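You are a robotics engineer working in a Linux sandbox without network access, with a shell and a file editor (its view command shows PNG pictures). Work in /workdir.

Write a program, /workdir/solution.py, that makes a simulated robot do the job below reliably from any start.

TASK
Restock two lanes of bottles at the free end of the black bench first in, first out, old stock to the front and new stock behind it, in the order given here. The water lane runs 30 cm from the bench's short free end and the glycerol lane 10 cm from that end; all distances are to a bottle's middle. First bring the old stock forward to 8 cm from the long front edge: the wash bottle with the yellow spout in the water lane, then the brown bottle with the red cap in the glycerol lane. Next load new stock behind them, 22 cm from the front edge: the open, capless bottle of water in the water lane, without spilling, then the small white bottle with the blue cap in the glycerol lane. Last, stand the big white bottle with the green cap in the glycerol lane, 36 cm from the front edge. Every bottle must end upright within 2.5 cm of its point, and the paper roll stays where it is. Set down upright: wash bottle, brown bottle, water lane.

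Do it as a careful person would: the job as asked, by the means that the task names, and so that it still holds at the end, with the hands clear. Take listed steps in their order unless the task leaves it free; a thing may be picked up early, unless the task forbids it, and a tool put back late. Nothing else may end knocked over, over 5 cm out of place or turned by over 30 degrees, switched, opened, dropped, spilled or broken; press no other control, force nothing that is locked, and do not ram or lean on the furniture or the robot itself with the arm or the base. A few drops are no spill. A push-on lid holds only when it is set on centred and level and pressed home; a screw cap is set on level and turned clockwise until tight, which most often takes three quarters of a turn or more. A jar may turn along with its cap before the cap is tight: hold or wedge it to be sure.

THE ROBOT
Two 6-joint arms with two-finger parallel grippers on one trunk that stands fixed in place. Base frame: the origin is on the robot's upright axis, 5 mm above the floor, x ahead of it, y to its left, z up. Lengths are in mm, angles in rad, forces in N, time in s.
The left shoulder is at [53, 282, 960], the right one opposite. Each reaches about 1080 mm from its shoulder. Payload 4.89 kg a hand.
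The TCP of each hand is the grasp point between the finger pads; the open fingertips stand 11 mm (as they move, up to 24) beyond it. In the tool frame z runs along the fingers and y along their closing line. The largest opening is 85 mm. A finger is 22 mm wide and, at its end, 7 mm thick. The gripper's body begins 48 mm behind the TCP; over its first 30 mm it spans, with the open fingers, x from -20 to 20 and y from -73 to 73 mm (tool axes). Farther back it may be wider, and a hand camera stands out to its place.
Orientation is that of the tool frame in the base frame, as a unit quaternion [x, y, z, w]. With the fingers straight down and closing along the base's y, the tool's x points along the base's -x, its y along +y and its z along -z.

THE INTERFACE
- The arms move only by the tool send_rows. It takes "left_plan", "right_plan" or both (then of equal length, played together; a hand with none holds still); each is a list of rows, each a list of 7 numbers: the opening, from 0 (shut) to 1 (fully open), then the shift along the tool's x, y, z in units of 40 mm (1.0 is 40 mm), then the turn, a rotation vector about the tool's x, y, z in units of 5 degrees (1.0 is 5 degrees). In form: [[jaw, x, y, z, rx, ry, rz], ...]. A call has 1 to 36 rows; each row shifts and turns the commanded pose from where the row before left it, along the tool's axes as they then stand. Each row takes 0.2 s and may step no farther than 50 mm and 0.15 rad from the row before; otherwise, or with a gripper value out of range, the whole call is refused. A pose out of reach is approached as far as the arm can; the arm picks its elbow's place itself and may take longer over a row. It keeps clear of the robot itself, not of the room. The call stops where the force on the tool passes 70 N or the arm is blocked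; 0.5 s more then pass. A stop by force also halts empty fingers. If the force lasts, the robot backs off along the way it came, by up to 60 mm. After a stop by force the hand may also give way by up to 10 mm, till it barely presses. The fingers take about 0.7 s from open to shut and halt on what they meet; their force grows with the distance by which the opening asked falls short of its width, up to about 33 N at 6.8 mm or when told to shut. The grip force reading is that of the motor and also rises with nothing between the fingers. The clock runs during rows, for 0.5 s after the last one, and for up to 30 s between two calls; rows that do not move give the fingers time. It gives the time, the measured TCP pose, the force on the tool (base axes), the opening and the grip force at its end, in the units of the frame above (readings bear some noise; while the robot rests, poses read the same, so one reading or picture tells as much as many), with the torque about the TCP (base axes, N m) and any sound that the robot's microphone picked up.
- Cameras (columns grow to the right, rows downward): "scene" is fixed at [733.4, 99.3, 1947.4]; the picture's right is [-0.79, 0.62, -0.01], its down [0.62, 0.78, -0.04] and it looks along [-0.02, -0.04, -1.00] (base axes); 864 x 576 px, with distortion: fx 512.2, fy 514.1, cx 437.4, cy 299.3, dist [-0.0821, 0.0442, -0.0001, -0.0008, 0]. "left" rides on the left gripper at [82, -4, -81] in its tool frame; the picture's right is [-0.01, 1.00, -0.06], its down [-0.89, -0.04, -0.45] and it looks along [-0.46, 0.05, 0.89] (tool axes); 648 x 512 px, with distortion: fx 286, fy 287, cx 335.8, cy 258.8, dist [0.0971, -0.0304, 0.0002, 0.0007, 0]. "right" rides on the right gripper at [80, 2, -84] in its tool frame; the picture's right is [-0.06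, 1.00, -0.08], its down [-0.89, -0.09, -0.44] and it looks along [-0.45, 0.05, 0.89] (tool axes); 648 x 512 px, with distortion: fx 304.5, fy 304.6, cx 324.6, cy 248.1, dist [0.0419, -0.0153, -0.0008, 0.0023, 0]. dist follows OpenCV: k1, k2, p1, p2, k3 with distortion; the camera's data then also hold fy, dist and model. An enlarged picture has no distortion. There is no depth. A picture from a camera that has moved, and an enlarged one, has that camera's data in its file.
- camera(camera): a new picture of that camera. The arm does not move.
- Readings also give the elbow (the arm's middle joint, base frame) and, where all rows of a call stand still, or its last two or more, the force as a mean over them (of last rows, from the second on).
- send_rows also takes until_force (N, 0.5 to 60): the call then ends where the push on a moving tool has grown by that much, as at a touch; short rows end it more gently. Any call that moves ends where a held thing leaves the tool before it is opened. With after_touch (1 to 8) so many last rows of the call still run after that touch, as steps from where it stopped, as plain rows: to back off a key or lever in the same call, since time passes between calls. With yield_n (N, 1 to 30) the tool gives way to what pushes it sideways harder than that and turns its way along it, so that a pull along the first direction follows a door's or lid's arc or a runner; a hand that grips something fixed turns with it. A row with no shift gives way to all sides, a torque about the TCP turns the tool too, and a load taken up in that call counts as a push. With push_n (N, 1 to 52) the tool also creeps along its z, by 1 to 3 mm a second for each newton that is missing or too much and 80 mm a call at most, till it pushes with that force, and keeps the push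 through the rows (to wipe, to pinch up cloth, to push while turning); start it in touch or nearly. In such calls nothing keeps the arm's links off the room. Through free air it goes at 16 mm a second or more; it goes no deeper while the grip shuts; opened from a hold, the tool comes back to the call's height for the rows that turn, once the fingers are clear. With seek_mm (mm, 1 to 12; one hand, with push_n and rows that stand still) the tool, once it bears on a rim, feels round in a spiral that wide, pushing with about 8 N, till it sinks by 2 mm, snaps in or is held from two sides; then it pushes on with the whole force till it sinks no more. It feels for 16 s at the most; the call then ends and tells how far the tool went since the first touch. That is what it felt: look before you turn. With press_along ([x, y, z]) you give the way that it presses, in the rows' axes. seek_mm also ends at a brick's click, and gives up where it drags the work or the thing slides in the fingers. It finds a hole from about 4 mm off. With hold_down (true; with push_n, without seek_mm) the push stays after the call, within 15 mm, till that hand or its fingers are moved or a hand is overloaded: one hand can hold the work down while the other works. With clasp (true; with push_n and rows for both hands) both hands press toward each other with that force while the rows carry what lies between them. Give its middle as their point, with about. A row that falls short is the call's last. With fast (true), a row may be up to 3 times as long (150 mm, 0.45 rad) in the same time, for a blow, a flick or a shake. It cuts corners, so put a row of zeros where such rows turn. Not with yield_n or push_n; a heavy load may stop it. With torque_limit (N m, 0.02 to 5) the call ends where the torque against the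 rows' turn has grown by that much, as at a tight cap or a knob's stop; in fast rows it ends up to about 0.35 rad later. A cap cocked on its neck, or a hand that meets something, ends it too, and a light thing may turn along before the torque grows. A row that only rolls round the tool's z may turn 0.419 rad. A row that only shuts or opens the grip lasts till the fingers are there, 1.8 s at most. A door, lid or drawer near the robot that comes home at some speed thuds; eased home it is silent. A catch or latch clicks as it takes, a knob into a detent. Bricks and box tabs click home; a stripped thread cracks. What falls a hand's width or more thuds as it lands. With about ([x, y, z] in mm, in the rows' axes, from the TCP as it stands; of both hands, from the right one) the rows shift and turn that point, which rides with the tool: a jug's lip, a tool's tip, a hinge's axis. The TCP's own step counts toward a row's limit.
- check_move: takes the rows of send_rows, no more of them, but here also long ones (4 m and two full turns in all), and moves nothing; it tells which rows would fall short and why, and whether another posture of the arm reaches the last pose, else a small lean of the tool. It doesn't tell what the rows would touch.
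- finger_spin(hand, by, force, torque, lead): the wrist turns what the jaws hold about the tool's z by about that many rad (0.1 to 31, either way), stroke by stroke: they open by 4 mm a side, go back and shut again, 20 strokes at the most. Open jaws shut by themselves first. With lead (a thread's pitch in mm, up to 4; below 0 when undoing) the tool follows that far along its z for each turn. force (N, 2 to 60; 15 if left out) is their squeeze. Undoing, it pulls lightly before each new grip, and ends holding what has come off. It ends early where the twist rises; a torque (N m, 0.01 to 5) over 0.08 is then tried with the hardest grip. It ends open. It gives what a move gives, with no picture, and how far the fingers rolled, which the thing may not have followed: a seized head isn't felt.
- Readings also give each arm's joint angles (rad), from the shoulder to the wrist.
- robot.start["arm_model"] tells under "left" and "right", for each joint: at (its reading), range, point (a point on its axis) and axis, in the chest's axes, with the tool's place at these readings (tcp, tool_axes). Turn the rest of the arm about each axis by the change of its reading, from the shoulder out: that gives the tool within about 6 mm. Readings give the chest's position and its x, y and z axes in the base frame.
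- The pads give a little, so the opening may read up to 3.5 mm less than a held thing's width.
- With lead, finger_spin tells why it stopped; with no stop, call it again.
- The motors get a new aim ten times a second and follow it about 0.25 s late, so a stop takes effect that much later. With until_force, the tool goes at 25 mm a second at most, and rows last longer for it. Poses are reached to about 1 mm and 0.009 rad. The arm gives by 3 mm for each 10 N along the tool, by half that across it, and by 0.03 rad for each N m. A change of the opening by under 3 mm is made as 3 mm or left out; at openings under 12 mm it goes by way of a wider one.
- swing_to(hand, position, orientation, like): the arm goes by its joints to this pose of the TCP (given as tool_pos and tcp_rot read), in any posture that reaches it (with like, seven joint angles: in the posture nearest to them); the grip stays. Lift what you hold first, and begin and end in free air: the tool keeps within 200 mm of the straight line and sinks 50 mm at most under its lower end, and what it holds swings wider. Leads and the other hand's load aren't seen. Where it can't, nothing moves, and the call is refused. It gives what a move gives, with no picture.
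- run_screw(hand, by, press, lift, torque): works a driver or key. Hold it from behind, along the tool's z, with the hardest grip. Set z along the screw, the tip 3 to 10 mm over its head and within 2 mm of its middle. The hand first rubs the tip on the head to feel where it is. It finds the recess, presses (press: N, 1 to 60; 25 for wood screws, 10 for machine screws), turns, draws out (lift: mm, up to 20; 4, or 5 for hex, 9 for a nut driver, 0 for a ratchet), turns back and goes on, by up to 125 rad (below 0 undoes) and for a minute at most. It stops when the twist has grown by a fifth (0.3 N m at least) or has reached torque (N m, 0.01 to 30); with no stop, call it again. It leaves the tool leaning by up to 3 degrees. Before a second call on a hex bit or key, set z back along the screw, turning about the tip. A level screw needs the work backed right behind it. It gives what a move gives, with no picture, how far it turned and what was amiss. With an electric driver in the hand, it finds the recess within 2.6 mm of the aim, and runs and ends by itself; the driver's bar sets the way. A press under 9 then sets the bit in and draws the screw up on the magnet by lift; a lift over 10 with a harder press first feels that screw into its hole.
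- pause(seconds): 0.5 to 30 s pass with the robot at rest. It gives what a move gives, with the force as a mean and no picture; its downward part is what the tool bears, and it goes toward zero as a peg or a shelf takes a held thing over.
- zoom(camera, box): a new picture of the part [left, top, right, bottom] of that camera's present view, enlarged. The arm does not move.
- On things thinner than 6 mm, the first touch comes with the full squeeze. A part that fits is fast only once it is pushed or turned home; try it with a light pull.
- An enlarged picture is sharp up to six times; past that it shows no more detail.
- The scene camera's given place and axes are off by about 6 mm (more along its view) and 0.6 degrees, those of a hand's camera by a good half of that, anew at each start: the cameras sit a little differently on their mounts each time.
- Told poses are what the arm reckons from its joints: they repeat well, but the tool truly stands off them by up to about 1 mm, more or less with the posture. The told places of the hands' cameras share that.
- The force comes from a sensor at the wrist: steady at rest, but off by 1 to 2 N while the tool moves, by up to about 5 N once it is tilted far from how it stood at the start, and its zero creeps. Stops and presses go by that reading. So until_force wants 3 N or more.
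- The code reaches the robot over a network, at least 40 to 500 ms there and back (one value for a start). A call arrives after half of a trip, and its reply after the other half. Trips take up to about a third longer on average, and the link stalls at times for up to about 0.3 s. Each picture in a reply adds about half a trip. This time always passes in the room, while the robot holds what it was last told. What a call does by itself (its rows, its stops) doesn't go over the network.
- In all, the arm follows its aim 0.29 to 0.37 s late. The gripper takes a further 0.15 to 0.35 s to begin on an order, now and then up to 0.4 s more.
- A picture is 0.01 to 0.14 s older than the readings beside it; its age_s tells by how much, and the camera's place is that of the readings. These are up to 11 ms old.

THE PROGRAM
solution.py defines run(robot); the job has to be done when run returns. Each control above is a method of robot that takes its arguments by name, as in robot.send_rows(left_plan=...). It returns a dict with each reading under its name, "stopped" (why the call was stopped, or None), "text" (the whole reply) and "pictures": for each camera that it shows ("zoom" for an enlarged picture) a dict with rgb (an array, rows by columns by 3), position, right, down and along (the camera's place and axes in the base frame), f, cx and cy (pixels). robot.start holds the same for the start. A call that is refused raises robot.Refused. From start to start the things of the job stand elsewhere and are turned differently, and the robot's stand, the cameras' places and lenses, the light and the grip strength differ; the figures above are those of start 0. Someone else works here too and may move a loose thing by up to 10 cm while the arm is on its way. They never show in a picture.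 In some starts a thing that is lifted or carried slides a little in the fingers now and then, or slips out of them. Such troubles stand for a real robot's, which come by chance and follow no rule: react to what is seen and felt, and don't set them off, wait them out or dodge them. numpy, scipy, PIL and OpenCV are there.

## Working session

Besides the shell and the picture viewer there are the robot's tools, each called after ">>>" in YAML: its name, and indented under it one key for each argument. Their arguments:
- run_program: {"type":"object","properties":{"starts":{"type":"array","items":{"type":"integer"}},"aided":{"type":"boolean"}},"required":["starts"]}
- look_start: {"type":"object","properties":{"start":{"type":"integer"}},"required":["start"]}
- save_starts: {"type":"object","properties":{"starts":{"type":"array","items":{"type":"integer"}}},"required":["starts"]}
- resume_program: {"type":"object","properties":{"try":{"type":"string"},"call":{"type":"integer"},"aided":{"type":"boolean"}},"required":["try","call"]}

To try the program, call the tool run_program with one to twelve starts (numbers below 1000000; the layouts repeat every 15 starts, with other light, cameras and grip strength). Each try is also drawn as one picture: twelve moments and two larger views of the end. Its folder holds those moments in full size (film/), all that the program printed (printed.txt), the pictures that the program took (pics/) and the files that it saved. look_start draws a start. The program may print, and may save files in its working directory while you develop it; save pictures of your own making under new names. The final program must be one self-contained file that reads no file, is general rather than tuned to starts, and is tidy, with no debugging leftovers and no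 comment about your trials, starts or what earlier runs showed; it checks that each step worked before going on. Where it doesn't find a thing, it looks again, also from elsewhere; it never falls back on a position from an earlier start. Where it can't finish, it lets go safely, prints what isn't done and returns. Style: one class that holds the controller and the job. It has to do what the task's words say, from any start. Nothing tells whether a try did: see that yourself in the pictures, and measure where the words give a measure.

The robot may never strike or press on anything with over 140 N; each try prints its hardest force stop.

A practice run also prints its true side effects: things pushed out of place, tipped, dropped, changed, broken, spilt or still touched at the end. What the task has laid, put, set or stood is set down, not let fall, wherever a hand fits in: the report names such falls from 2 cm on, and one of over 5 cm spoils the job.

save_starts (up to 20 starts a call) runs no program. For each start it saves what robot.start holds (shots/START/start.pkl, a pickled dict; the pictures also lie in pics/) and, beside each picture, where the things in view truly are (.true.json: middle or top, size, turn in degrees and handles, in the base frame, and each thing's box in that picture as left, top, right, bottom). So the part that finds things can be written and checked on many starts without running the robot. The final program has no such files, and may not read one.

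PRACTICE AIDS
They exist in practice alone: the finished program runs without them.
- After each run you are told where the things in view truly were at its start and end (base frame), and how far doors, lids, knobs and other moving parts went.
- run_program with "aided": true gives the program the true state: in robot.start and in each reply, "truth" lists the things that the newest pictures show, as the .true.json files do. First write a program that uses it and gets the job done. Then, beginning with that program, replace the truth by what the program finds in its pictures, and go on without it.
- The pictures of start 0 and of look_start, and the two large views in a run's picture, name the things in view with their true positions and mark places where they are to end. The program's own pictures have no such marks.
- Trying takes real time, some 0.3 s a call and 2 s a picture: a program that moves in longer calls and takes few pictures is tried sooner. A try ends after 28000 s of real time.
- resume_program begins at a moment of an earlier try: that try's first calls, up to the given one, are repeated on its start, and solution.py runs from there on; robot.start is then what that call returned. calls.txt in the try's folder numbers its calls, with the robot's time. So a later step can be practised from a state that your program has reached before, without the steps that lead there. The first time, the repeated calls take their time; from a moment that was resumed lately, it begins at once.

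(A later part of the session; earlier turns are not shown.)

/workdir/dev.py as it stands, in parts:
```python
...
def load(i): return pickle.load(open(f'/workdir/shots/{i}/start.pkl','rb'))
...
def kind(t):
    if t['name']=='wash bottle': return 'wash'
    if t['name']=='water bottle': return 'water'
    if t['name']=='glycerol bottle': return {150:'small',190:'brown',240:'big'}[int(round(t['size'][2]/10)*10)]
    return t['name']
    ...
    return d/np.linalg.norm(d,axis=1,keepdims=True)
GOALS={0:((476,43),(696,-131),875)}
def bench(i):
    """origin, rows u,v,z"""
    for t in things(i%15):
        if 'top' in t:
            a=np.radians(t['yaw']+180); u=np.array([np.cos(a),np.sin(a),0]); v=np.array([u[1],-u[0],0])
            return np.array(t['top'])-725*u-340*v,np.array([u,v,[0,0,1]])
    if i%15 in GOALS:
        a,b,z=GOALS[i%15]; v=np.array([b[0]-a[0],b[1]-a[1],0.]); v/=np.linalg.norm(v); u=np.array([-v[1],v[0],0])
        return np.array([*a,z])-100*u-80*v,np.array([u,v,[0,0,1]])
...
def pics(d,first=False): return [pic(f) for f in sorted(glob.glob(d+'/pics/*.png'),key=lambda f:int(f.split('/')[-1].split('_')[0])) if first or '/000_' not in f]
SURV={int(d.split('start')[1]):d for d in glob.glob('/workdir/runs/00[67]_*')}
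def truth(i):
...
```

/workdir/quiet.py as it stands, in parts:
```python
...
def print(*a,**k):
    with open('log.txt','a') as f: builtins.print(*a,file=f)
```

View /tmp/m.png

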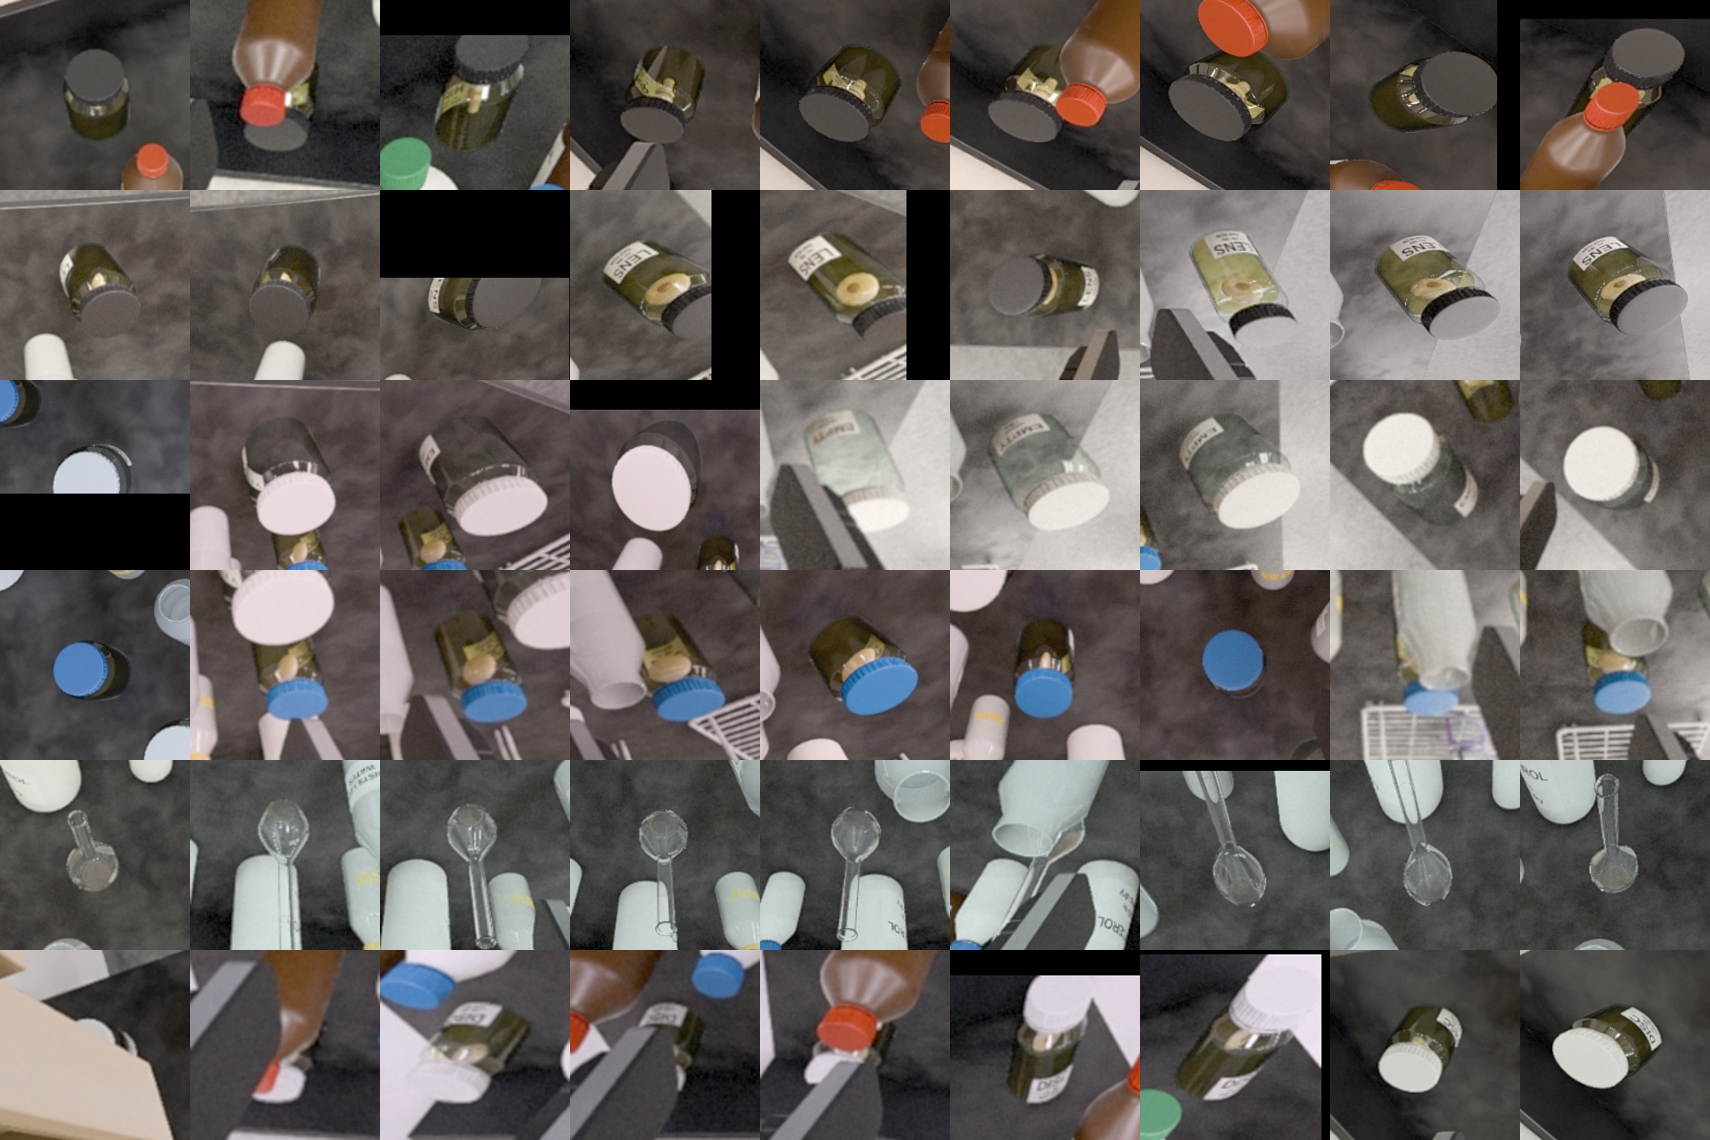

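```bash
mkdir -p /workdir/src && cd /workdir/src && cat > 0_head.py <<'E'
"""Restock two lanes of bottles at the free end of the bench, first in, first out.

Lengths are in mm, angles in rad, forces in N.  Bench coordinates are (u, v, h): the distance
from the short free end, the distance from the long front edge and the height over the top.
A hand's pose is (x, y, z, yaw, pitch, roll) in the base frame; pitch is the fingers' dip below
the horizontal, and at roll 0 the hand camera is underneath, at +-pi on top.
"""
import cv2
import numpy as np
from scipy import ndimage
from scipy.spatial.transform import Rotation

# The steps in their order: which bottle, and its place (u, v).
PLACES = {"wash": (300, 80), "brown": (100, 80), "water": (300, 220),
          "small": (100, 220), "big": (100, 360)}

# How each bottle is recognised.  hue: the cap's range in degrees.  size: a first guess of body
# radius, height to the cap's top and cap radius, which the cameras then measure.
KINDS = {
    "wash": {"label": "wash bottle", "hue": (28, 68), "size": (37, 160, 22)},
    "brown": {"label": "brown bottle", "hue": (-25, 14), "size": (38, 190, 18)},
    "small": {"label": "small white bottle", "hue": (195, 240), "size": (32, 150, 18)},
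    "big": {"label": "big white bottle", "hue": (100, 170), "size": (52, 240, 18)},
    "water": {"label": "open water bottle", "hue": None, "size": (40, 180, 24)},
}
CAP_HEIGHT = 21.0

# Furniture as boxes in bench coordinates: (lower corner, upper corner).
BENCH = ((0, 0, -900), (2000, 800, 0))
FIXTURES = [((-3000, 670, -900), (3000, 2000, 3000)),   # wall with the bench's upstand
            ((285, 395, 555), (3000, 900, 3000)),       # low wall cabinet
            ((-3000, 395, 735), (300, 900, 3000)),      # high wall cabinet
            ((-430, 475, 245), (-80, 900, 760)),        # towel dispenser
            ((-390, 500, 175), (-120, 900, 300))]       # the towel that hangs from it

# The robot.  Arms: upper arm, forearm, sideways step, wrist link and wrist-to-TCP lengths.
SIDES = {"left": 1, "right": -1}
ARM_BASE = np.array([60.0, 420.0, 960.0])
UPPER_ARM, FOREARM, WRIST_STEP, WRIST_LINK, TOOL_LENGTH = 425.0, 392.0, 134.0, 100.0, 242.0
TRUNK = [((-130, -560, 700), (175, 560, 805)), ((-140, -60, 700), (10, 60, 1900))]
# Balls (x, y, z, radius) in the tool frame that enclose wrist, gripper, cameras and fingers.
HAND_BALLS = np.array([
    (0, 0, -258, 46), (0, 0, -215, 44), (0, 0, -175, 44), (0, 0, -135, 43), (0, 0, -97, 42),
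    (-48, 0, -85, 32), (55, 0, -100, 15), (88, 0, -93, 24), (0, 20, -68, 27), (0, -20, -68, 27),
    (0, 52, -62, 26), (0, -52, -62, 26), (0, 50, -32, 19), (0, -50, -32, 19),
    (0, 49, 0, 14), (0, -49, 0, 14)], float)
# Boxes in the tool frame for one half of the open gripper, which its own camera can't see past.
GRIPPER_BOXES = [((-12, 41, -30), (12, 59, 13)), ((-21, 34, -50), (21, 66, -26)),
                 ((-21, 24, -80), (21, 78, -40)), ((-62, 0, -110), (30, 40, -58))]

UP = np.array([0.0, 0.0, 1.0])


class Restocker:
    """Looks at the bench, plans each bottle's way round the other things and moves it."""

E
cat > 1_init.py <<'E'
    def __init__(self, robot):
        self.robot = robot
        self.reading = robot.start
        self.rng = np.random.default_rng(0)
        # What the cameras measure.  Cameras: shift and turn of the mount.  Bench: its corner
        # and heading.  Bottles: x, y, body radius, height and cap radius.
        self.model = {camera: np.zeros(6) for camera in ("scene", "left", "right")}
        self.pose = {hand: self.measured_pose(hand, np.array([0, 0, 0, 0, np.pi / 2, 0]))
                     for hand in SIDES}

E
cat > 2_geom.py <<'E'
    # ------------------------------------------------------------------ geometry

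    @staticmethod
    def bench_axes(bench):
        cos, sin = np.cos(bench[3]), np.sin(bench[3])
        return np.array([[cos, sin, 0], [sin, -cos, 0], [0, 0, 1]])

    def to_bench(self, points):
        bench = self.model["bench"]
        return (points - bench[:3]) @ self.bench_axes(bench)

    def from_bench(self, points):
        bench = self.model["bench"]
        return np.asarray(points, float) @ self.bench_axes(bench) + bench[:3]

    def foot(self, name):
        return np.r_[self.model[name][:2], self.model["bench"][2]]

    @staticmethod
    def box_distance(points, box):
        beyond = np.maximum(np.array(box[0]) - points, points - np.array(box[1]))
        return np.linalg.norm(np.maximum(beyond, 0), axis=-1) + np.minimum(beyond.max(-1), 0)

    @staticmethod
    def hits_box(eye, rays, box, reach=np.inf):
        rays = np.where(rays == 0, 1e-9, rays)
        first, second = (np.array(box[0]) - eye) / rays, (np.array(box[1]) - eye) / rays
        enter, leave = np.minimum(first, second).max(-1), np.maximum(first, second).min(-1)
        return (enter < leave) & (leave > 0) & (enter < reach)

    @staticmethod
    def tool_axes(poses):
        """The tool's x, y and z axes, as rows, for each pose."""
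        yaw, pitch, roll = poses[..., 3], poses[..., 4], poses[..., 5, None]
        z = np.stack([np.cos(pitch) * np.cos(yaw), np.cos(pitch) * np.sin(yaw), -np.sin(pitch)], -1)
        y = np.stack([-np.sin(yaw), np.cos(yaw), 0 * yaw], -1)
        x = np.cross(y, z)
        cos, sin = np.cos(roll), np.sin(roll)
        return np.stack([x * cos + y * sin, y * cos - x * sin, z], -2)

    def measured_pose(self, hand, near):
        """The hand's pose as read, with the angles that lie closest to those of `near`."""
        axes = Rotation.from_quat(self.reading[hand + "_tcp_rot"]).as_matrix().T
        pose = np.r_[self.reading[hand + "_tool_pos"], near[3:]]
        for _ in range(30):
            now = self.tool_axes(pose)
            slope = (self.tool_axes(pose + 1e-4 * np.eye(6)[3:]) - now).reshape(3, 9) / 1e-4
            pose[3:] += np.linalg.solve(slope @ slope.T + 0.05 * np.eye(3), slope @ (axes - now).ravel())
        return pose

    def arm_balls(self, hand, poses):
        """Balls that enclose the arm at each pose (middles, radii), and its reserve of reach."""
        def dot(a, b):
            return np.einsum("...i,...i", a, b)

        side = SIDES[hand]
        base = ARM_BASE * [1, side, 1]
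        axes = self.tool_axes(poses)
        tool_x, tool_z = axes[..., 0, :], axes[..., 2, :]
        wrist = poses[..., :3] - TOOL_LENGTH * tool_z - base
        radius = np.maximum(np.hypot(wrist[..., 0], wrist[..., 1]), WRIST_STEP + 1)
        swing = np.arctan2(wrist[..., 1], wrist[..., 0]) + side * np.arcsin(WRIST_STEP / radius)
        out = np.stack([np.cos(swing), np.sin(swing), 0 * swing], -1)
        inward = side * np.cross(out, UP)
        dip = np.arctan2(-dot(tool_z, out), -tool_z[..., 2])
        link = np.cos(dip)[..., None] * out - np.sin(dip)[..., None] * UP
        end = wrist - WRIST_LINK * link - WRIST_STEP * inward
        span = np.linalg.norm(end, axis=-1)
        cos = np.clip((span ** 2 - UPPER_ARM ** 2 - FOREARM ** 2) / (2 * UPPER_ARM * FOREARM), -1, 1)
        bend = np.arccos(cos)
        lean = (np.arctan2(dot(end, out), end[..., 2])
                - np.arctan2(FOREARM * np.sin(bend), UPPER_ARM + FOREARM * cos))
        elbow = UPPER_ARM * (np.sin(lean)[..., None] * out + np.cos(lean)[..., None] * UP)
        twist = np.arctan2(dot(tool_x, np.cross(link, tool_z)), -dot(tool_x, link))
        twist = poses[..., 5] + (twist - poses[..., 5] + np.pi) % (2 * np.pi) - np.pi
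        reserve = np.minimum.reduce([
            2 * (UPPER_ARM + FOREARM - 4 - span), span - 250, radius - 230, 300 * (2.99 - abs(twist)),
            300 * (4.68 - lean - bend + dip), 300 * (0.93 - abs(dot(tool_z, inward)))])
        balls = [(elbow * k + 138 * inward, 56) for k in (0.4, 0.55, 0.7, 0.85)]
        balls += [(elbow + k * inward, 64) for k in (0, 70, 140)]
        balls += [(elbow + (end - elbow) * k / 8, 54 if k == 1 else 46) for k in range(1, 8)]
        balls += [(end + k * inward, 45) for k in (-13, 40, 90)]
        balls += [(end + WRIST_STEP * inward + k * link, 45) for k in (-12, 50, 112)]
        middles = np.concatenate([np.stack([ball[0] for ball in balls], -2) + base,
                                  poses[..., None, :3] + HAND_BALLS[:, :3] @ axes], -2)
        return middles, np.r_[[ball[1] for ball in balls], HAND_BALLS[:, 3]], reserve

E
cat > 3_views.py <<'E'
    # ------------------------------------------------------------------ pictures

    def camera_frame(self, view, mount=None):
        """A view's place and its axes (right, down, along), corrected for the mount's error."""
        mount = self.model[view["camera"]] if mount is None else mount
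        axes = np.array([view["right"], view["down"], view["along"]])
        return view["position"] + mount[:3] @ axes, cv2.Rodrigues(mount[3:])[0] @ axes

    def project(self, view, points, mount=None):
        eye, axes = self.camera_frame(view, mount)
        local = (points - eye) @ axes.T
        depth = np.maximum(local[..., 2], 1.0)
        x, y = local[..., 0] / depth, local[..., 1] / depth
        k1, k2, p1, p2, k3 = view["dist"]
        r2 = np.minimum(x * x + y * y, view["widest"])
        inside = r2 < view["widest"]
        gain = 1 + r2 * (k1 + r2 * (k2 + r2 * k3))
        column = x * gain + inside * (2 * p1 * x * y + p2 * (r2 + 2 * x * x))
        row = y * gain + inside * (p1 * (r2 + 2 * y * y) + 2 * p2 * x * y)
        return np.stack([column * view["f"] + view["cx"], row * view["fy"] + view["cy"]], -1)

    @staticmethod
    def lookup(layer, pixels):
        """A layer's values at the nearest pixels; zero outside the picture."""
        height, width = layer.shape
        column = np.rint(np.clip(pixels[..., 0], -1, width)).astype(int)
        row = np.rint(np.clip(pixels[..., 1], -1, height)).astype(int)
        inside = (column >= 0) & (column < width) & (row >= 0) & (row < height)
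        return layer[row * inside, column * inside] * inside

    def make_view(self, camera, picture):
        """A picture with its sight lines and the mask of what the robot itself hides in it."""
        view = {"fy": picture["f"], "dist": np.zeros(5), **picture, "camera": camera}
        height, width = view["rgb"].shape[:2]
        k1, k2, _, _, k3 = view["dist"]
        true = np.linspace(0, 2.2, 200)
        seen = true * (1 + k1 * true ** 2 + k2 * true ** 4 + k3 * true ** 6)
        true, seen = true[:seen.argmax() + 1], seen[:seen.argmax() + 1]
        view["widest"] = true[-1] ** 2
        x, y = np.meshgrid((np.arange(1.5, width, 4) - view["cx"]) / view["f"],
                           (np.arange(1.5, height, 4) - view["cy"]) / view["fy"])
        off_axis = np.hypot(x, y) + 1e-9
        gain = np.interp(off_axis, seen, true) / off_axis
        eye, axes = self.camera_frame(view)
        rays = np.stack([x * gain, y * gain, np.ones_like(x)], -1) @ axes
        rays /= np.linalg.norm(rays, axis=-1, keepdims=True)
        hidden = (off_axis > 0.92 * seen[-1]) | self.hits_box(eye, rays, TRUNK[1])
        for hand, pose in self.pose.items():
            middles, radii, _ = self.arm_balls(hand, pose)
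            if hand == camera:
                middles, radii = middles[:-len(HAND_BALLS)], radii[:-len(HAND_BALLS)]
                for mirror in (1, -1):
                    tool = self.tool_axes(pose) * [[1], [mirror], [1]]
                    for box in GRIPPER_BOXES:
                        hidden |= self.hits_box(tool @ (eye - pose[:3]), rays @ tool.T, box)
            offsets = middles - eye
            tangents = np.sqrt(np.maximum((offsets ** 2).sum(1) - (radii + 12) ** 2, 0))
            hidden |= (rays @ offsets.T > tangents).any(-1)
        view["rays"], view["hidden"] = rays, ndimage.binary_dilation(hidden, iterations=2)
        view["open"] = self.full_size(view, ~view["hidden"])
        if "bench" in self.model:
            self.add_colours(view)
        return view

    @staticmethod
    def full_size(view, mask):
        return cv2.resize(mask.astype(np.uint8), view["rgb"].shape[1::-1], interpolation=cv2.INTER_NEAREST) > 0

    def add_colours(self, view):
        """Masks what the wall furniture hides, and takes out the colour cast by the grey bench."""
        eye = self.to_bench(self.camera_frame(view)[0])
        rays = view["rays"] @ self.bench_axes(self.model["bench"])
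        to_top = eye[2] / np.maximum(-rays[..., 2], 1e-6)
        hidden = view["hidden"].copy()
        for box in FIXTURES[1:]:
            if eye[2] > box[0][2] + 250:
                hidden |= self.hits_box(eye, rays, box, to_top)
        view["open"] = self.full_size(view, ~hidden)
        spots = eye + rays * to_top[..., None]
        top = self.full_size(view, ~hidden & (self.box_distance(spots, BENCH) < 1))
        colour = cv2.GaussianBlur(view["rgb"].astype(np.float32), (0, 0), 0.8)
        grey = colour[top if top.sum() > 5000 else view["open"] | (not view["open"].any())][::7] + 2
        view["colour"] = colour / np.median(grey / grey.mean(1, keepdims=True), axis=0)
        view["hsv"] = cv2.cvtColor(view["colour"] / 255, cv2.COLOR_RGB2HSV)

    @staticmethod
    def cap_colour(view, name):
        low, high = KINDS[name]["hue"]
        hue, saturation, value = np.moveaxis(view["hsv"], -1, 0)
        return ((hue - low) % 360 < high - low) & (saturation > 0.25) & (saturation * value > 0.09)

E
cat > 4_fit.py <<'E'
    # ------------------------------------------------------------------ fitting outlines

    def bench_points(self, bench):
        """Points along the front edge and along the free end of the bench's top."""
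        front = np.linspace((15, 0, 0), (750, 0, 0), 40)
        end = np.linspace((0, 15, 0), (0, 620, 0), 40)
        return np.concatenate([front, end]) @ self.bench_axes(bench) + bench[:3]

    @staticmethod
    def bottle_points(bottle, floor):
        """Rings of points on a bottle: five round the body, then two round the cap or neck."""
        x, y, radius, height, cap = bottle
        shoulder = height - 74 + 0.6 * cap
        rings = np.array([(0.5, radius - 3), (5, radius), (shoulder, radius), (shoulder + 10, 0.94 * radius),
                          (height - CAP_HEIGHT - 2, cap - 2), (height - CAP_HEIGHT, cap), (height - 0.5, cap)])
        angle = np.linspace(0, 2 * np.pi, 36, endpoint=False)
        return np.stack([x + rings[:, 1:] * np.cos(angle), y + rings[:, 1:] * np.sin(angle),
                         floor + rings[:, :1] + 0 * angle], -1).reshape(-1, 3)

    def points_of(self, name, model):
        if name == "bench":
            return self.bench_points(model["bench"])
        return self.bottle_points(model[name], model["bench"][2])

    def bottle_hulls(self, view, name):
        """The pixels of a bottle's points, and which of them outline its body and its cap."""
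        pixels = self.project(view, self.points_of(name, self.model)).astype(np.float32)
        if np.abs(pixels).max() > 5000:
            return pixels, []
        split = len(pixels) * 5 // 7
        return pixels, [cv2.convexHull(pixels[:split], returnPoints=False).ravel(),
                        cv2.convexHull(pixels[split:], returnPoints=False).ravel() + split]

    def silhouettes(self, view, names, margin):
        mask = np.zeros(view["open"].shape, np.uint8)
        for name in names:
            pixels, hulls = self.bottle_hulls(view, name)
            for hull in hulls:
                corners = np.rint(pixels[hull]).astype(np.int32)
                cv2.fillConvexPoly(mask, corners, 1)
                cv2.polylines(mask, [corners], True, 1, 2 * margin + 1)
        return mask > 0

    def outline(self, view, name):
        """Samples of a thing's visible outline, as weights on its points, and their normals."""
        eye = self.camera_frame(view)[0]
        points = self.points_of(name, self.model)
        blend, normals, visible = np.eye(len(points)), [], view["open"]
        bottles = [other for other in KINDS if other in self.model]
        if name == "bench":
            tangents = np.gradient(self.project(view, points).reshape(2, -1, 2), axis=1).reshape(-1, 2)
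            # Seen from outside, the slab's dark side face lies against the floor instead.
            keep = np.repeat(self.to_bench(eye)[1::-1] > 10, len(points) // 2)
            weights, normals = blend[keep], tangents[keep, ::-1] * [1, -1]
        else:
            pixels, hulls = self.bottle_hulls(view, name)
            weights, normals = blend[:0], np.zeros((0, 2))
            for hull, count in zip(hulls, (44, 26)):
                following = np.roll(hull, -1)
                sides = pixels[following] - pixels[hull]
                run = np.r_[0, np.cumsum(np.linalg.norm(sides, axis=1))]
                at = np.interp((np.arange(count) + 0.5) / count * run[-1], run, np.arange(len(run)))
                index, part = at.astype(int) % len(hull), (at % 1)[:, None]
                mixed = blend[hull[index]] * (1 - part) + blend[following[index]] * part
                if hull is hulls[0]:
                    keep = [cv2.pointPolygonTest(pixels[hulls[1]], tuple(map(float, p)), True) < -2
                            for p in mixed @ pixels]
                else:
                    keep = (mixed @ points[:, 2] > points[:, 2].max() - 12) | bool(KINDS[name]["hue"])
                weights = np.r_[weights, mixed[keep]]
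                normals = np.r_[normals, sides[index][keep][:, ::-1] * [1, -1]]
            distance = np.linalg.norm(self.foot(name) - eye)
            bottles = [other for other in bottles if np.linalg.norm(self.foot(other) - eye) < distance]
        visible = visible & ~self.silhouettes(view, bottles, 2)
        keep = self.lookup(visible, self.project(view, weights @ points))
        normals = normals[keep]
        return weights[keep], normals / (np.linalg.norm(normals, axis=1, keepdims=True) + 1e-9)

    def match_edges(self, view, name, reach):
        """Finds the picture's edge within `reach` mm of each sample of a thing's outline."""
        weights, normals = self.outline(view, name)
        if len(weights) < 6:
            return None
        points = weights @ self.points_of(name, self.model)
        pixels = self.project(view, points)
        eye, axes = self.camera_frame(view)
        scale = view["f"] / np.maximum((points - eye) @ axes[2], 30)
        window = np.maximum(reach * scale, 2.5)[:, None]
        steps = np.arange(-np.ceil(window.max()) - 2, np.ceil(window.max()) + 3)
        line = (pixels[:, None] + steps[:, None] * normals[:, None]).astype(np.float32)
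        colour = cv2.remap(view["colour"], line[..., 0], line[..., 1], cv2.INTER_LINEAR,
                           borderMode=cv2.BORDER_REPLICATE)
        slope = np.linalg.norm(colour[:, 2:] - colour[:, :-2], axis=-1)
        before, peak, after, steps = slope[:, :-2], slope[:, 1:-1], slope[:, 2:], steps[2:-2]
        contrast = peak / (colour[:, 2:-2].mean(-1) + 30)
        merit = np.sqrt(contrast) * (1 - (steps / (window + 1)) ** 2)
        merit *= (peak >= before) & (peak > after) & (contrast > 0.12) & (np.abs(steps) <= window)
        best = (np.arange(len(points)), merit.argmax(1))
        curve = np.minimum(before[best] - 2 * peak[best] + after[best], -1e-6)
        shift = steps[best[1]] + np.clip((before[best] - after[best]) / (2 * curve), -0.5, 0.5)
        return {"weights": weights, "normals": normals, "scale": scale, "shift": shift,
                "found": merit[best] > 0, "pixels": pixels}

    def fit(self, views, names, priors, reaches):
        """Moves the model's entries in `priors` (mean, spread) till the named outlines lie on edges."""
        ends = np.cumsum([len(self.model[key]) for key in priors])
        slots = {key: slice(end - len(self.model[key]), end) for key, end in zip(priors, ends)}
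        mean, spread = (np.concatenate(part) for part in zip(*priors.values()))
        for reach in reaches:
            matrix = np.eye(len(mean))
            vector = (mean - np.concatenate([self.model[key] for key in priors])) / spread
            for view in views:
                for name in names:
                    match = self.match_edges(view, name, reach)
                    if match is None:
                        continue
                    slopes = np.zeros((len(match["shift"]), len(mean)))
                    for key in {view["camera"], name, "bench"} & set(priors):
                        for k, nudge in enumerate(np.diag(spread[slots[key]]) * 0.01):
                            model = {**self.model, key: self.model[key] + nudge}
                            moved = self.project(view, match["weights"] @ self.points_of(name, model),
                                                 model[view["camera"]]) - match["pixels"]
                            slopes[:, slots[key].start + k] = (moved * match["normals"]).sum(1) / 0.01
                    tolerance = np.maximum(0.35 * reach * match["scale"], 0.8)
                    weight = match["found"] / (1 + (match["shift"] / tolerance) ** 2) ** 2
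                    weight = weight / (4 + 8 * match["scale"] ** 2)
                    matrix += slopes.T * weight @ slopes
                    vector += slopes.T * weight @ match["shift"]
            change = np.linalg.solve(matrix, vector) * spread
            for key, slot in slots.items():
                self.model[key] = self.model[key] + change[slot]

    def support(self, views, name):
        """The share of a thing's visible outline that lies on edges in the pictures."""
        matches = [match for match in (self.match_edges(view, name, 4) for view in views) if match]
        close = [match["found"] & (np.abs(match["shift"]) < np.maximum(1.8 * match["scale"], 1.2))
                 for match in matches]
        return sum(part.sum() for part in close) / (sum(map(len, close)) + 10)

E
cat > 5_find.py <<'E'
    # ------------------------------------------------------------------ finding things

    def find_bench(self, views):
        """Seeks the corner where two long dark-to-light edges meet, alike in all views."""
        cell, half = 8.0, 100
        axis = np.arange(-half, half + 1) * cell
        along, across = np.meshgrid(axis, axis, indexing="ij")
        shades = [np.log(cv2.GaussianBlur(view["rgb"].mean(2), (0, 0), 1.5) + 10) for view in views]
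        best = 0
        for height in (820, 850, 880, 910, 940):
            middle = np.array([600.0, -100.0, height])
            grid = np.stack([along, across, 0 * along], -1) + middle
            slope = np.zeros((2, *along.shape), np.float32)
            for view, shade in zip(views, shades):
                pixels = self.project(view, grid)
                plan = np.where(self.lookup(view["open"], pixels), self.lookup(shade, pixels), np.nan)
                change = np.nan_to_num(np.gradient(plan))
                slope += change / np.maximum(np.hypot(*change) / 0.2, 1)
            for heading in np.radians(np.arange(-30, 120, 1.0)):
                cos, sin = np.cos(heading), np.sin(heading)
                rows = ((along * cos + across * sin) / cell + half).astype(np.float32)
                columns = ((along * sin - across * cos) / cell + half).astype(np.float32)
                x, y = (cv2.remap(part, columns, rows, cv2.INTER_LINEAR) for part in slope)
                end = cv2.blur(-x * cos - y * sin, (70, 1), anchor=(0, 0), borderType=cv2.BORDER_CONSTANT)
                front = cv2.blur(y * cos - x * sin, (1, 80), anchor=(0, 0), borderType=cv2.BORDER_CONSTANT)
                score = np.maximum(end, 0) * np.maximum(front, 0)
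                if score.max() > best:
                    best, index = score.max(), score.argmax()
                    u, v = along.flat[index], across.flat[index]
                    self.model["bench"] = np.r_[middle + [u * cos + v * sin, u * sin - v * cos, 0], heading]
        return np.sqrt(best)

    def fit_bench(self, views):
        self.fit(views, ["bench"], {"bench": (self.model["bench"], [40, 40, 40, 0.05])},
                 (50, 50, 40, 30, 20, 12, 8, 8))

    def bottle_scores(self, views, name, spots):
        """How well a bottle of this kind standing at each spot would explain the views."""
        radius, height, cap = self.sizes.get(name, KINDS[name]["size"])
        total, count = 0, 1.0
        for view in views:
            aside = np.cross(spots - self.camera_frame(view)[0], UP)
            aside /= np.linalg.norm(aside, axis=-1, keepdims=True) + 1e-9
            if KINDS[name]["hue"]:
                layer, visible, width = self.cap_colour(view, name) * 1.0, view["open"], cap
                levels = height * np.array([0.93, 1, 1.07]) - CAP_HEIGHT / 2
            else:
                others = [other for other in KINDS if other != name and other in self.model]
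                layer, width = np.log(view["colour"].min(-1) + 10), radius
                visible = view["open"] & ~self.silhouettes(view, others, 2)
                levels = height * np.array([0.15, 0.4, 0.65])
            middles = spots + levels[:, None, None, None] * UP
            pixels = [self.project(view, middles + aside * width * k) for k in (0, -0.6, 0.6, -1.5, 1.5)]
            inner, left, right, far_left, far_right = (self.lookup(layer, part) for part in pixels)
            seen = self.lookup(visible, pixels[0])
            if KINDS[name]["hue"]:
                score = (inner + left + right) / 3 - (far_left + far_right) / 2
            else:
                seen = seen & self.lookup(view["open"], pixels[3]) & self.lookup(view["open"], pixels[4])
                score = np.clip(np.minimum(left - far_left, right - far_right) / 0.6, 0, 1)
            total, count = total + seen * score, count + seen
        return (total / count).max(0) if KINDS[name]["hue"] else (total / count).mean(0)

    def fit_bottle(self, views, name, start, reaches=(16, 12, 8, 5, 4)):
        """Fits a bottle from a first guess of its place; returns how well the views bear it out."""
        size = np.array(self.sizes.get(name, KINDS[name]["size"]), float)
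        self.model[name] = np.r_[start[:2], size]
        spread = np.r_[20, 20, size * (0.001 if name in self.sizes else 0.04)]
        self.fit(views, [name], {name: (self.model[name], spread)}, reaches)
        if np.abs(self.model[name][2:] / size - 1).max() > 0.2:
            return 0.0
        return self.support(views, name)

    def find_bottle(self, views, name):
        """Searches the whole working area for an upright bottle of this kind."""
        u, v = np.meshgrid(np.arange(10, 900, 8.0), np.arange(10, 660, 8.0), indexing="ij")
        spots = self.from_bench(np.stack([u, v, 0 * u], -1))
        self.model.pop(name, None)
        scores = ndimage.gaussian_filter(self.bottle_scores(views, name, spots), 0.7)
        for other in KINDS:
            if other in self.model:
                scores[np.linalg.norm(spots - self.foot(other), axis=-1) < self.model[other][2] + 20] = 0
        best, found = 0.0, None
        for _ in range(4):
            score, spot = scores.max(), spots.reshape(-1, 3)[scores.argmax()]
            if score < max(0.1, best):
                break
            scores[np.linalg.norm(spots - spot, axis=-1) < 35] = 0
            support = self.fit_bottle(views, name, spot)
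            self.note("cand", name, self.to_bench(spot).round(), round(score, 2), round(support, 2))
            if support > 0.3 and score * support ** 2 > best:
                best, found = score * support ** 2, self.model[name]
        self.model.pop(name, None)
        if found is not None:
            self.model[name] = found
        return found is not None

    def calibrate(self, views):
        """Fits the bench, the bottles and the cameras' mounts together."""
        names = [name for name in KINDS if name in self.model]
        priors = {"bench": (self.model["bench"], [15, 15, 15, 0.02]),
                  "scene": (np.zeros(6), [5, 5, 8, 0.008, 0.008, 0.008])}
        for hand in SIDES:
            priors[hand] = (np.zeros(6), [2.5, 2.5, 3.5, 0.005, 0.005, 0.005])
        for name in names:
            size = np.array(KINDS[name]["size"], float)
            priors[name] = (np.r_[self.model[name][:2], size], np.r_[20, 20, 0.05 * size])
        self.fit(views, ["bench"] + names, priors, (20, 16, 12, 8, 6, 4, 4, 3))
        self.sizes.update({name: self.model[name][2:] for name in names})

E
cd /workdir && cat > off.py <<'E'
import glob,re,time,sys
from dev import *
import types
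M=types.ModuleType('sol')
exec(compile(''.join(open(f).read() for f in sorted(glob.glob('/workdir/src/*.py'))),'sol','exec'),M.__dict__)
np.set_printoptions(suppress=True,linewidth=200,precision=2)
from scipy.spatial.transform import Rotation as Rot
class Fake:
    class Refused(Exception): pass
    def __init__(s,i): s.start=load(i)
def make(i,verbose=False):
    r=M.Restocker(Fake(i)); r.sizes=getattr(r,'sizes',{}); r.note=print if verbose else (lambda *a:None); return r
def views_of(r,i,d):
    s=load(i);out=[];mount={}
    for h in M.SIDES:
        p=s['pictures'][h];A=Rot.from_quat(s[h+'_tcp_rot']).as_matrix().T
        mount[h]=(A@(p['position']-s[h+'_tool_pos']),np.array([p['right'],p['down'],p['along']])@A.T)
    for p in pics(d):
        r.pose={'left':np.array([380,450,1260,0,np.pi/2,0]),'right':np.array([380,-400,1260,0,np.pi/2,0])}
        h=p['camera']
        if h in mount:
            A=mount[h][1].T@np.array([p['right'],p['down'],p['along']]);z=A[2]
            ps=np.r_[p['position']-mount[h][0]@A,np.arctan2(z[1],z[0]),np.arcsin(-z[2]),0];B=r.tool_axes(ps);ps[5]=np.arctan2(A[0]@B[1],A[0]@B[0]);r.pose[h]=ps
        out.append(r.make_view(h,p))
    return out
E
cat > t1.py <<'E'
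from off import *
for i in [int(a) for a in sys.argv[1:]] or sorted(SURV):
    r=make(i,len(sys.argv)>1);t=time.time()
    sc=r.find_bench([r.make_view(c,p) for c,p in load(i)['pictures'].items()]);z0=r.model['bench'][2];t1=time.time()
    V=views_of(r,i,SURV[i]);t2=time.time();r.fit_bench(V)
    ok=[r.find_bottle(V,k) for k in M.KINDS];t3=time.time();r.calibrate(V);T=truth(i);b=bench(i)
    print(i,f'{sc:.2f}',z0,'bench',(r.from_bench([100,80,0])-b[0]-np.array([100,80,0])@b[1]).round(1) if b else r.model['bench'][2]-T['big'][2],f"{r.support(V,'bench'):.2f}",'t',np.diff([t,t1,t2,t3,time.time()]).round(1),'L',r.model['left'][:3].round(1),'R',r.model['right'][:3].round(1))
    print('   ',' '.join(f"{k} {(r.model[k][:2]-T[k][:2]).round(1)}{(r.model[k][2:]-[T[k][3]/2,T[k][4],0]).round(1)} {r.support(V,k):.2f}" if k in r.model else k+' MISSING' for k in M.KINDS))
    pickle.dump((r.model,r.sizes),open(f'/tmp/model{i}.pkl','wb'))
    if len(sys.argv)>1:
        ims=[]
        for v in V[0:16:3]:
            im=v['colour'].clip(0,255).astype(np.uint8);im[~v['open'],0]=120
            for k in ['bench',*M.KINDS]:
                m=r.match_edges(v,k,4) if k in r.model else None
                if m:
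                    for p,f,s in zip(m['pixels'],m['found'],m['shift']): cv2.circle(im,tuple(np.rint(p).astype(int).tolist()),1,(0,255,0) if f and abs(s)<1.2 else (255,0,255),-1)
            ims.append(cv2.resize(im,(648,512)))
        Image.fromarray(np.vstack([np.hstack(ims[:3]),np.hstack(ims[3:])])).save('/tmp/m.png')
E
python3 t1.py 17
```

```text
cand wash [490. 394.   0.] 0.84 0.48
cand wash [538. 418.   0.] 0.24 0.16
cand wash [458. 378.   0.] 0.2 0.15
cand brown [ 58. 562.   0.] 0.73 0.51
cand brown [ 58. 602.   0.] 0.21 0.17
cand small [210. 482.   0.] 0.75 0.35
cand small [586. 258.   0.] 0.37 0.24
cand small [570. 226.   0.] 0.3 0.18
cand small [618. 242.   0.] 0.29 0.22
cand big [418. 530.   0.] 0.76 0.46
cand big [402. 498.   0.] 0.36 0.13
cand big [434. 562.   0.] 0.33 0.15
cand water [442. 250.   0.] 0.85 0.53
cand water [690. 490.   0.] 0.66 0.12
cand water [666. 458.   0.] 0.46 0.12
cand water [530.  82.   0.] 0.39 0.31
17 0.32 850.0 bench [-8.  10.7  0.1] 0.87 t [0.7 1.1 3.4 2. ] L [ 0.5 -0.6  2. ] R [ 1.   3.9 -5.7]
    wash [-3.7 -2.3][ -0.8 -41.6  20.7] 0.79 brown [ 0.  -2.2][ 0.4 -0.2 18. ] 0.89 small [-0.8 -0.5][ 0.8  1.9 17.6] 0.98 big [-0.9 -0.9][ 0.9  0.7 17.5] 0.94 water [-0.2 -0.5][ 0.4  1.2 24.3] 0.85
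```

View /tmp/m.png

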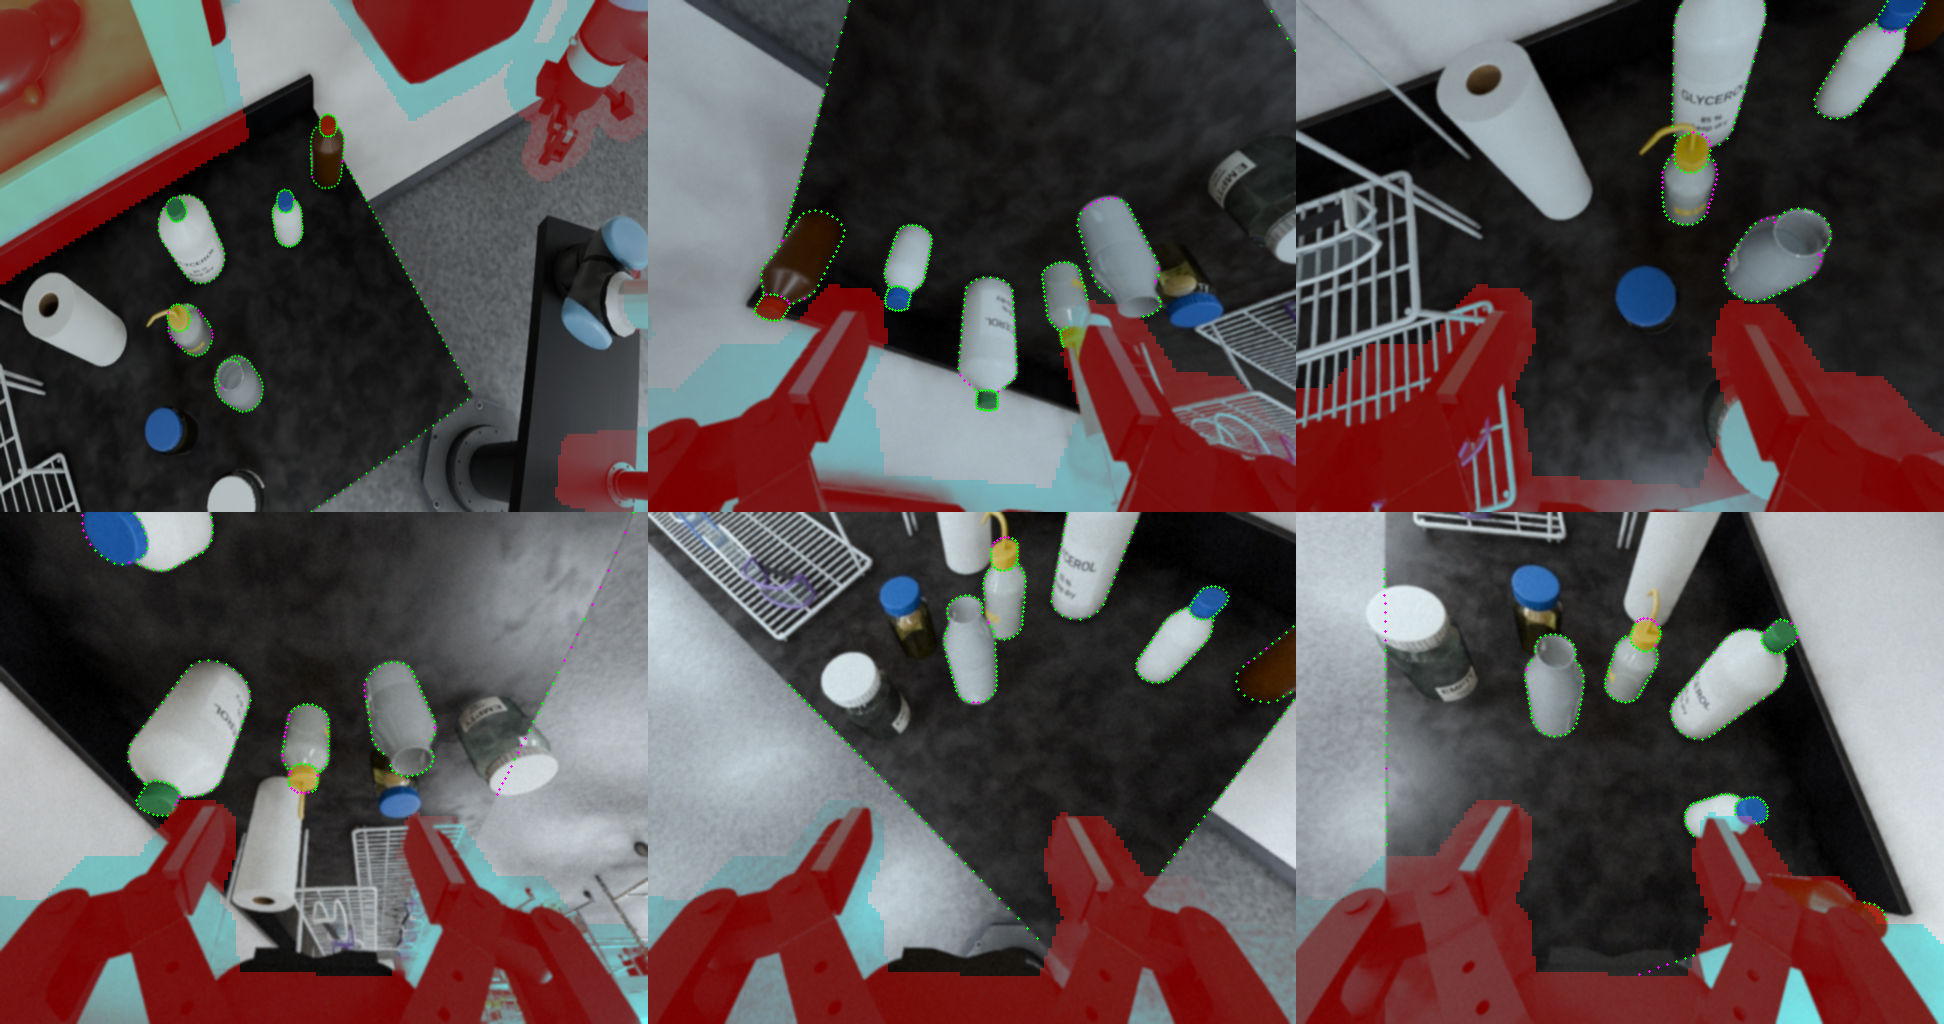

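```bash
cd /workdir && python3 - <<'E'
import re
s=open('src/0_head.py').read()
s=s.replace('''[((-12, 41, -30), (12, 59, 13)), ((-21, 34, -50), (21, 66, -26)),
                 ((-21, 24, -80), (21, 78, -40)), ((-62, 0, -110), (30, 40, -58))]''','''[((-12, 40, -30), (12, 58, 13)), ((-21, 34, -50), (16, 66, -26)),
                 ((-21, 24, -80), (16, 78, -40)), ((-66, 0, -110), (-30, 26, -50))]''')
open('src/0_head.py','w').write(s)
s=open('dev.py').read()
s=s.replace("GOALS={0:((476,43),(696,-131),875)}","GOALS={0:((476,43),(696,-131),875),9:((472,-80),(680,-267),881)}").replace("        if 'top' in t:","        if 'top' in t and i%15 not in GOALS:")
open('dev.py','w').write(s)
E
python3 t1.py | sed 's/  */ /g'
```

```text
1 0.16 820.0 bench [ 1.3 10.4 -0.9] 0.90 t [0.6 0.9 2.8 1.7] L [ 0.2 -1.3 -5.9] R [0.6 2.2 3.1]
 wash [ 1.4 -0.6][ 1.3 -41.3 20.1] 0.80 brown [-1.1 0.6][-0. 0.4 17.7] 0.92 small [-1. 0.5][ 0.5 1.1 17.6] 0.98 big [-0.4 0.3][ 0.3 0.3 17.5] 0.96 water [-1. 0.7][ 0.3 1.2 23.9] 0.86
3 0.32 850.0 bench [-5.3 10.1 0.3] 0.90 t [0.6 0.9 2.8 1.7] L [-2.2 -2.9 -5.8] R [-1.9 -0. -0.8]
 wash [-1.6 -0.2][ -0.5 -48.4 21.8] 0.91 brown [0.3 0.7][ 0.3 0.2 17.7] 0.86 small [0.1 0.5][ 0.6 0.8 17.6] 0.97 big [0.1 0.4][ 0.4 0.5 17.6] 0.96 water [-0.8 0.1][ 0.2 1.6 23.9] 0.87
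9 0.32 880.0 bench [-3.2 5.1 1.8] 0.87 t [0.6 0.8 3. 1.8] L [ 3.8 1.5 -3. ] R [-0.6 1.7 -6.2]
 wash [-0.3 1.5][ -0.2 -45.6 20.2] 0.92 brown [0.8 0. ][ 0.4 0.3 17.8] 0.88 small [0.2 1.5][ 0.6 1.7 17.7] 0.98 big [0.4 1.6][ 0.7 1.2 17.5] 0.95 water [-0.3 1.5][ 0.3 2.5 24. ] 0.88
13 0.32 880.0 bench 1.095237565391244 0.92 t [0.6 0.8 2.5 1.8] L [-0.6 0.7 5.6] R [ 1.8 0.4 -0.2]
 wash [2.6 1.3][ 1.3 -41.9 20.1] 0.84 brown [ 0.3 -0.2][ 0.3 0.5 17.7] 0.93 small [-0.6 0.2][ 0.6 1.7 17.6] 0.98 big [0.2 0.2][ 0.6 1.4 17.5] 0.98 water [-0.3 -0.1][ 0.4 2.2 23.9] 0.83
17 0.32 850.0 bench [-8.1 10.5 -0.3] 0.86 t [0.6 0.8 3.6 1.6] L [ 0.3 -0.7 2. ] R [ 1.1 3.5 -5.4]
 wash [-3.6 -2.2][ -0.8 -41.4 20.7] 0.79 brown [ 0.1 -2.1][ 0.4 0.2 18. ] 0.86 small MISSING big [-0.8 -0.9][ 0.9 0.9 17.5] 0.94 water [-0.2 -0.5][ 0.4 1.4 24.3] 0.86
21 0.26 880.0 bench [-3.4 5.5 -0. ] 0.90 t [0.7 0.8 2.8 2.1] L [-0.5 2.7 7.5] R [0.8 0.1 0.5]
 wash [-1.2 -1.8][ -0.7 -49.9 20.8] 0.88 brown [ 1. -0.6][ 0.3 0.3 17.7] 0.90 small [ 0.1 -0.7][ 0.7 0.8 17.5] 0.98 big [ 1. -0.6][ 0.4 0.4 17.5] 0.98 water [ 0.8 -0.5][ 0.3 0.9 24. ] 0.79
23 0.33 850.0 bench 0.958094001767563 0.88 t [0.7 0.9 3. 2. ] L [1.6 3.5 2.1] R [-0.8 1.1 3.8]
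 wash [-1.9 -1.8][ -1.3 -45.7 21.4] 0.77 brown [0.8 0.4][ 0.2 -0.7 17.7] 0.92 small [0.7 0.4][ 0.5 0.2 17.5] 0.98 big [0.7 0.6][ 0.2 0.3 17.5] 0.96 water [ 1. -0.2][ 0.3 0.2 23.9] 0.75
25 0.37 880.0 bench [-7. 11.8 -0.4] 0.91 t [0.7 0.9 3. 2. ] L [ 2.6 -0.6 -6.4] R [1.7 2.8 1. ]
 wash [-0.7 -0.3][ 0.1 -42.2 20.7] 0.92 brown [ 0.1 -0.3][ 0.6 0.4 17.9] 0.87 small [-0.1 0.4][ 0.8 1.9 17.5] 0.97 big [0.3 0.4][ 0.7 1.4 17.5] 0.97 water [-0.5 -0.3][ 0.3 2. 24. ] 0.82
26 0.21 880.0 bench [-2.7 4.4 -1.5] 0.93 t [0.7 0.9 3.4 2.1] L [1.3 0.9 3.2] R [1.7 2.6 2.9]
 wash [-1.1 0.2][ 0.2 -46.5 20.4] 0.91 brown [ 0.4 -0.1][ 0.5 0. 17.8] 0.88 small [-0.4 -0.1][ 0.8 1.4 17.5] 0.97 big [0.8 0.5][ 0.7 0.4 17.5] 0.98 water [0.1 0.1][ 0.6 1.6 24.1] 0.84
30 0.33 850.0 bench [-1. 2.6 -1.6] 0.90 t [0.7 0.9 3.3 1.6] L [ 0.2 2.6 -4.9] R [ 1. -1.9 1.8]
 wash [1.5 0.9][ 0.9 -44.5 22.1] 0.91 brown [-0. 0.2][-0.2 2.2 17.8] 0.86 small [-0.2 -0.4][ 0.5 1.6 17.5] 0.97 big MISSING water [0.9 0.2][ 0.3 1.8 23.8] 0.84
34 0.37 880.0 bench [-7.4 12.2 0.4] 0.93 t [0.7 0.9 2.7 2. ] L [-0.1 -1.6 -2.2] R [ 1.9 -1.2 0.6]
 wash [-4.9 -2.8][ -2.2 -45.6 21.2] 0.81 brown [-0.2 0.2][ 0.1 0.3 17.8] 0.89 small [-0.8 -0.2][ 0.6 1. 17.5] 0.98 big [-0.6 -0.2][ 0.5 0.4 17.6] 0.95 water [-1.1 -0.1][ 0.3 1.5 24.1] 0.86
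37 0.31 850.0 bench -1.0320992096287682 0.95 t [0.7 0.9 2.8 2. ] L [-1.8 0.1 -6.4] R [1.8 0.8 5.6]
 wash [-2.2 -2.9][ -0.8 -41.3 21.3] 0.78 brown [ 0.2 -0.4][ 0. 0.6 17.7] 0.86 small [ 0.7 -0.7][ 0.7 1.3 17.5] 0.97 big [ 0.8 -1.1][ 0.6 0.6 17.5] 0.98 water [ 1. -0.9][ 0.3 1.3 24.1] 0.77
42 0.35 880.0 bench [-5.7 7.9 1.4] 0.84 t [0.7 0.9 3.2 2. ] L [ 2. -1.5 2.5] R [ 3.2 -0.5 -1. ]
 wash [-2.5 -1. ][ -0.6 -48.9 21.2] 0.83 brown [-0.6 0.3][ 0.4 -0. 17.8] 0.93 small [-1. 0.4][ 0.7 0.8 17.5] 0.98 big [0.3 0.1][ 0.5 0.4 17.5] 0.96 water [ 125.7 -492.5][-3.5 0.7 24.1] 0.37
50 0.36 880.0 bench [-4.6 6.8 -1.2] 0.88 t [0.7 0.9 3.1 2.1] L [-0. -2.8 -3. ] R [-1.6 2.2 -3.1]
 wash [-0.5 -0.3][ -0.4 -48.9 20. ] 0.90 brown [0.5 0.8][ 0.3 0.3 17.7] 0.84 small [0.6 0.9][ 0.7 1. 17.5] 0.98 big [0.5 0.9][ 0.5 0.6 17.4] 0.98 water [0.6 0.2][ 0.2 1.2 23.9] 0.86
59 0.25 880.0 bench [-4.5 5.7 1.7] 0.94 t [0.7 0.8 2.7 2. ] L [-2. -1. -4.7] R [-2.3 1.5 -0.6]
 wash [-0.6 -0.2][ 0.3 -45.2 19.9] 0.89 brown [-0.4 0.2][ 0.3 -0.1 17.8] 0.87 small [-0.4 0.3][ 0.6 0.9 17.5] 0.98 big [-1. -0.2][ 0.5 0.4 17.7] 0.96 water [-0.4 -0.3][ 0.2 0.3 24. ] 0.80
```

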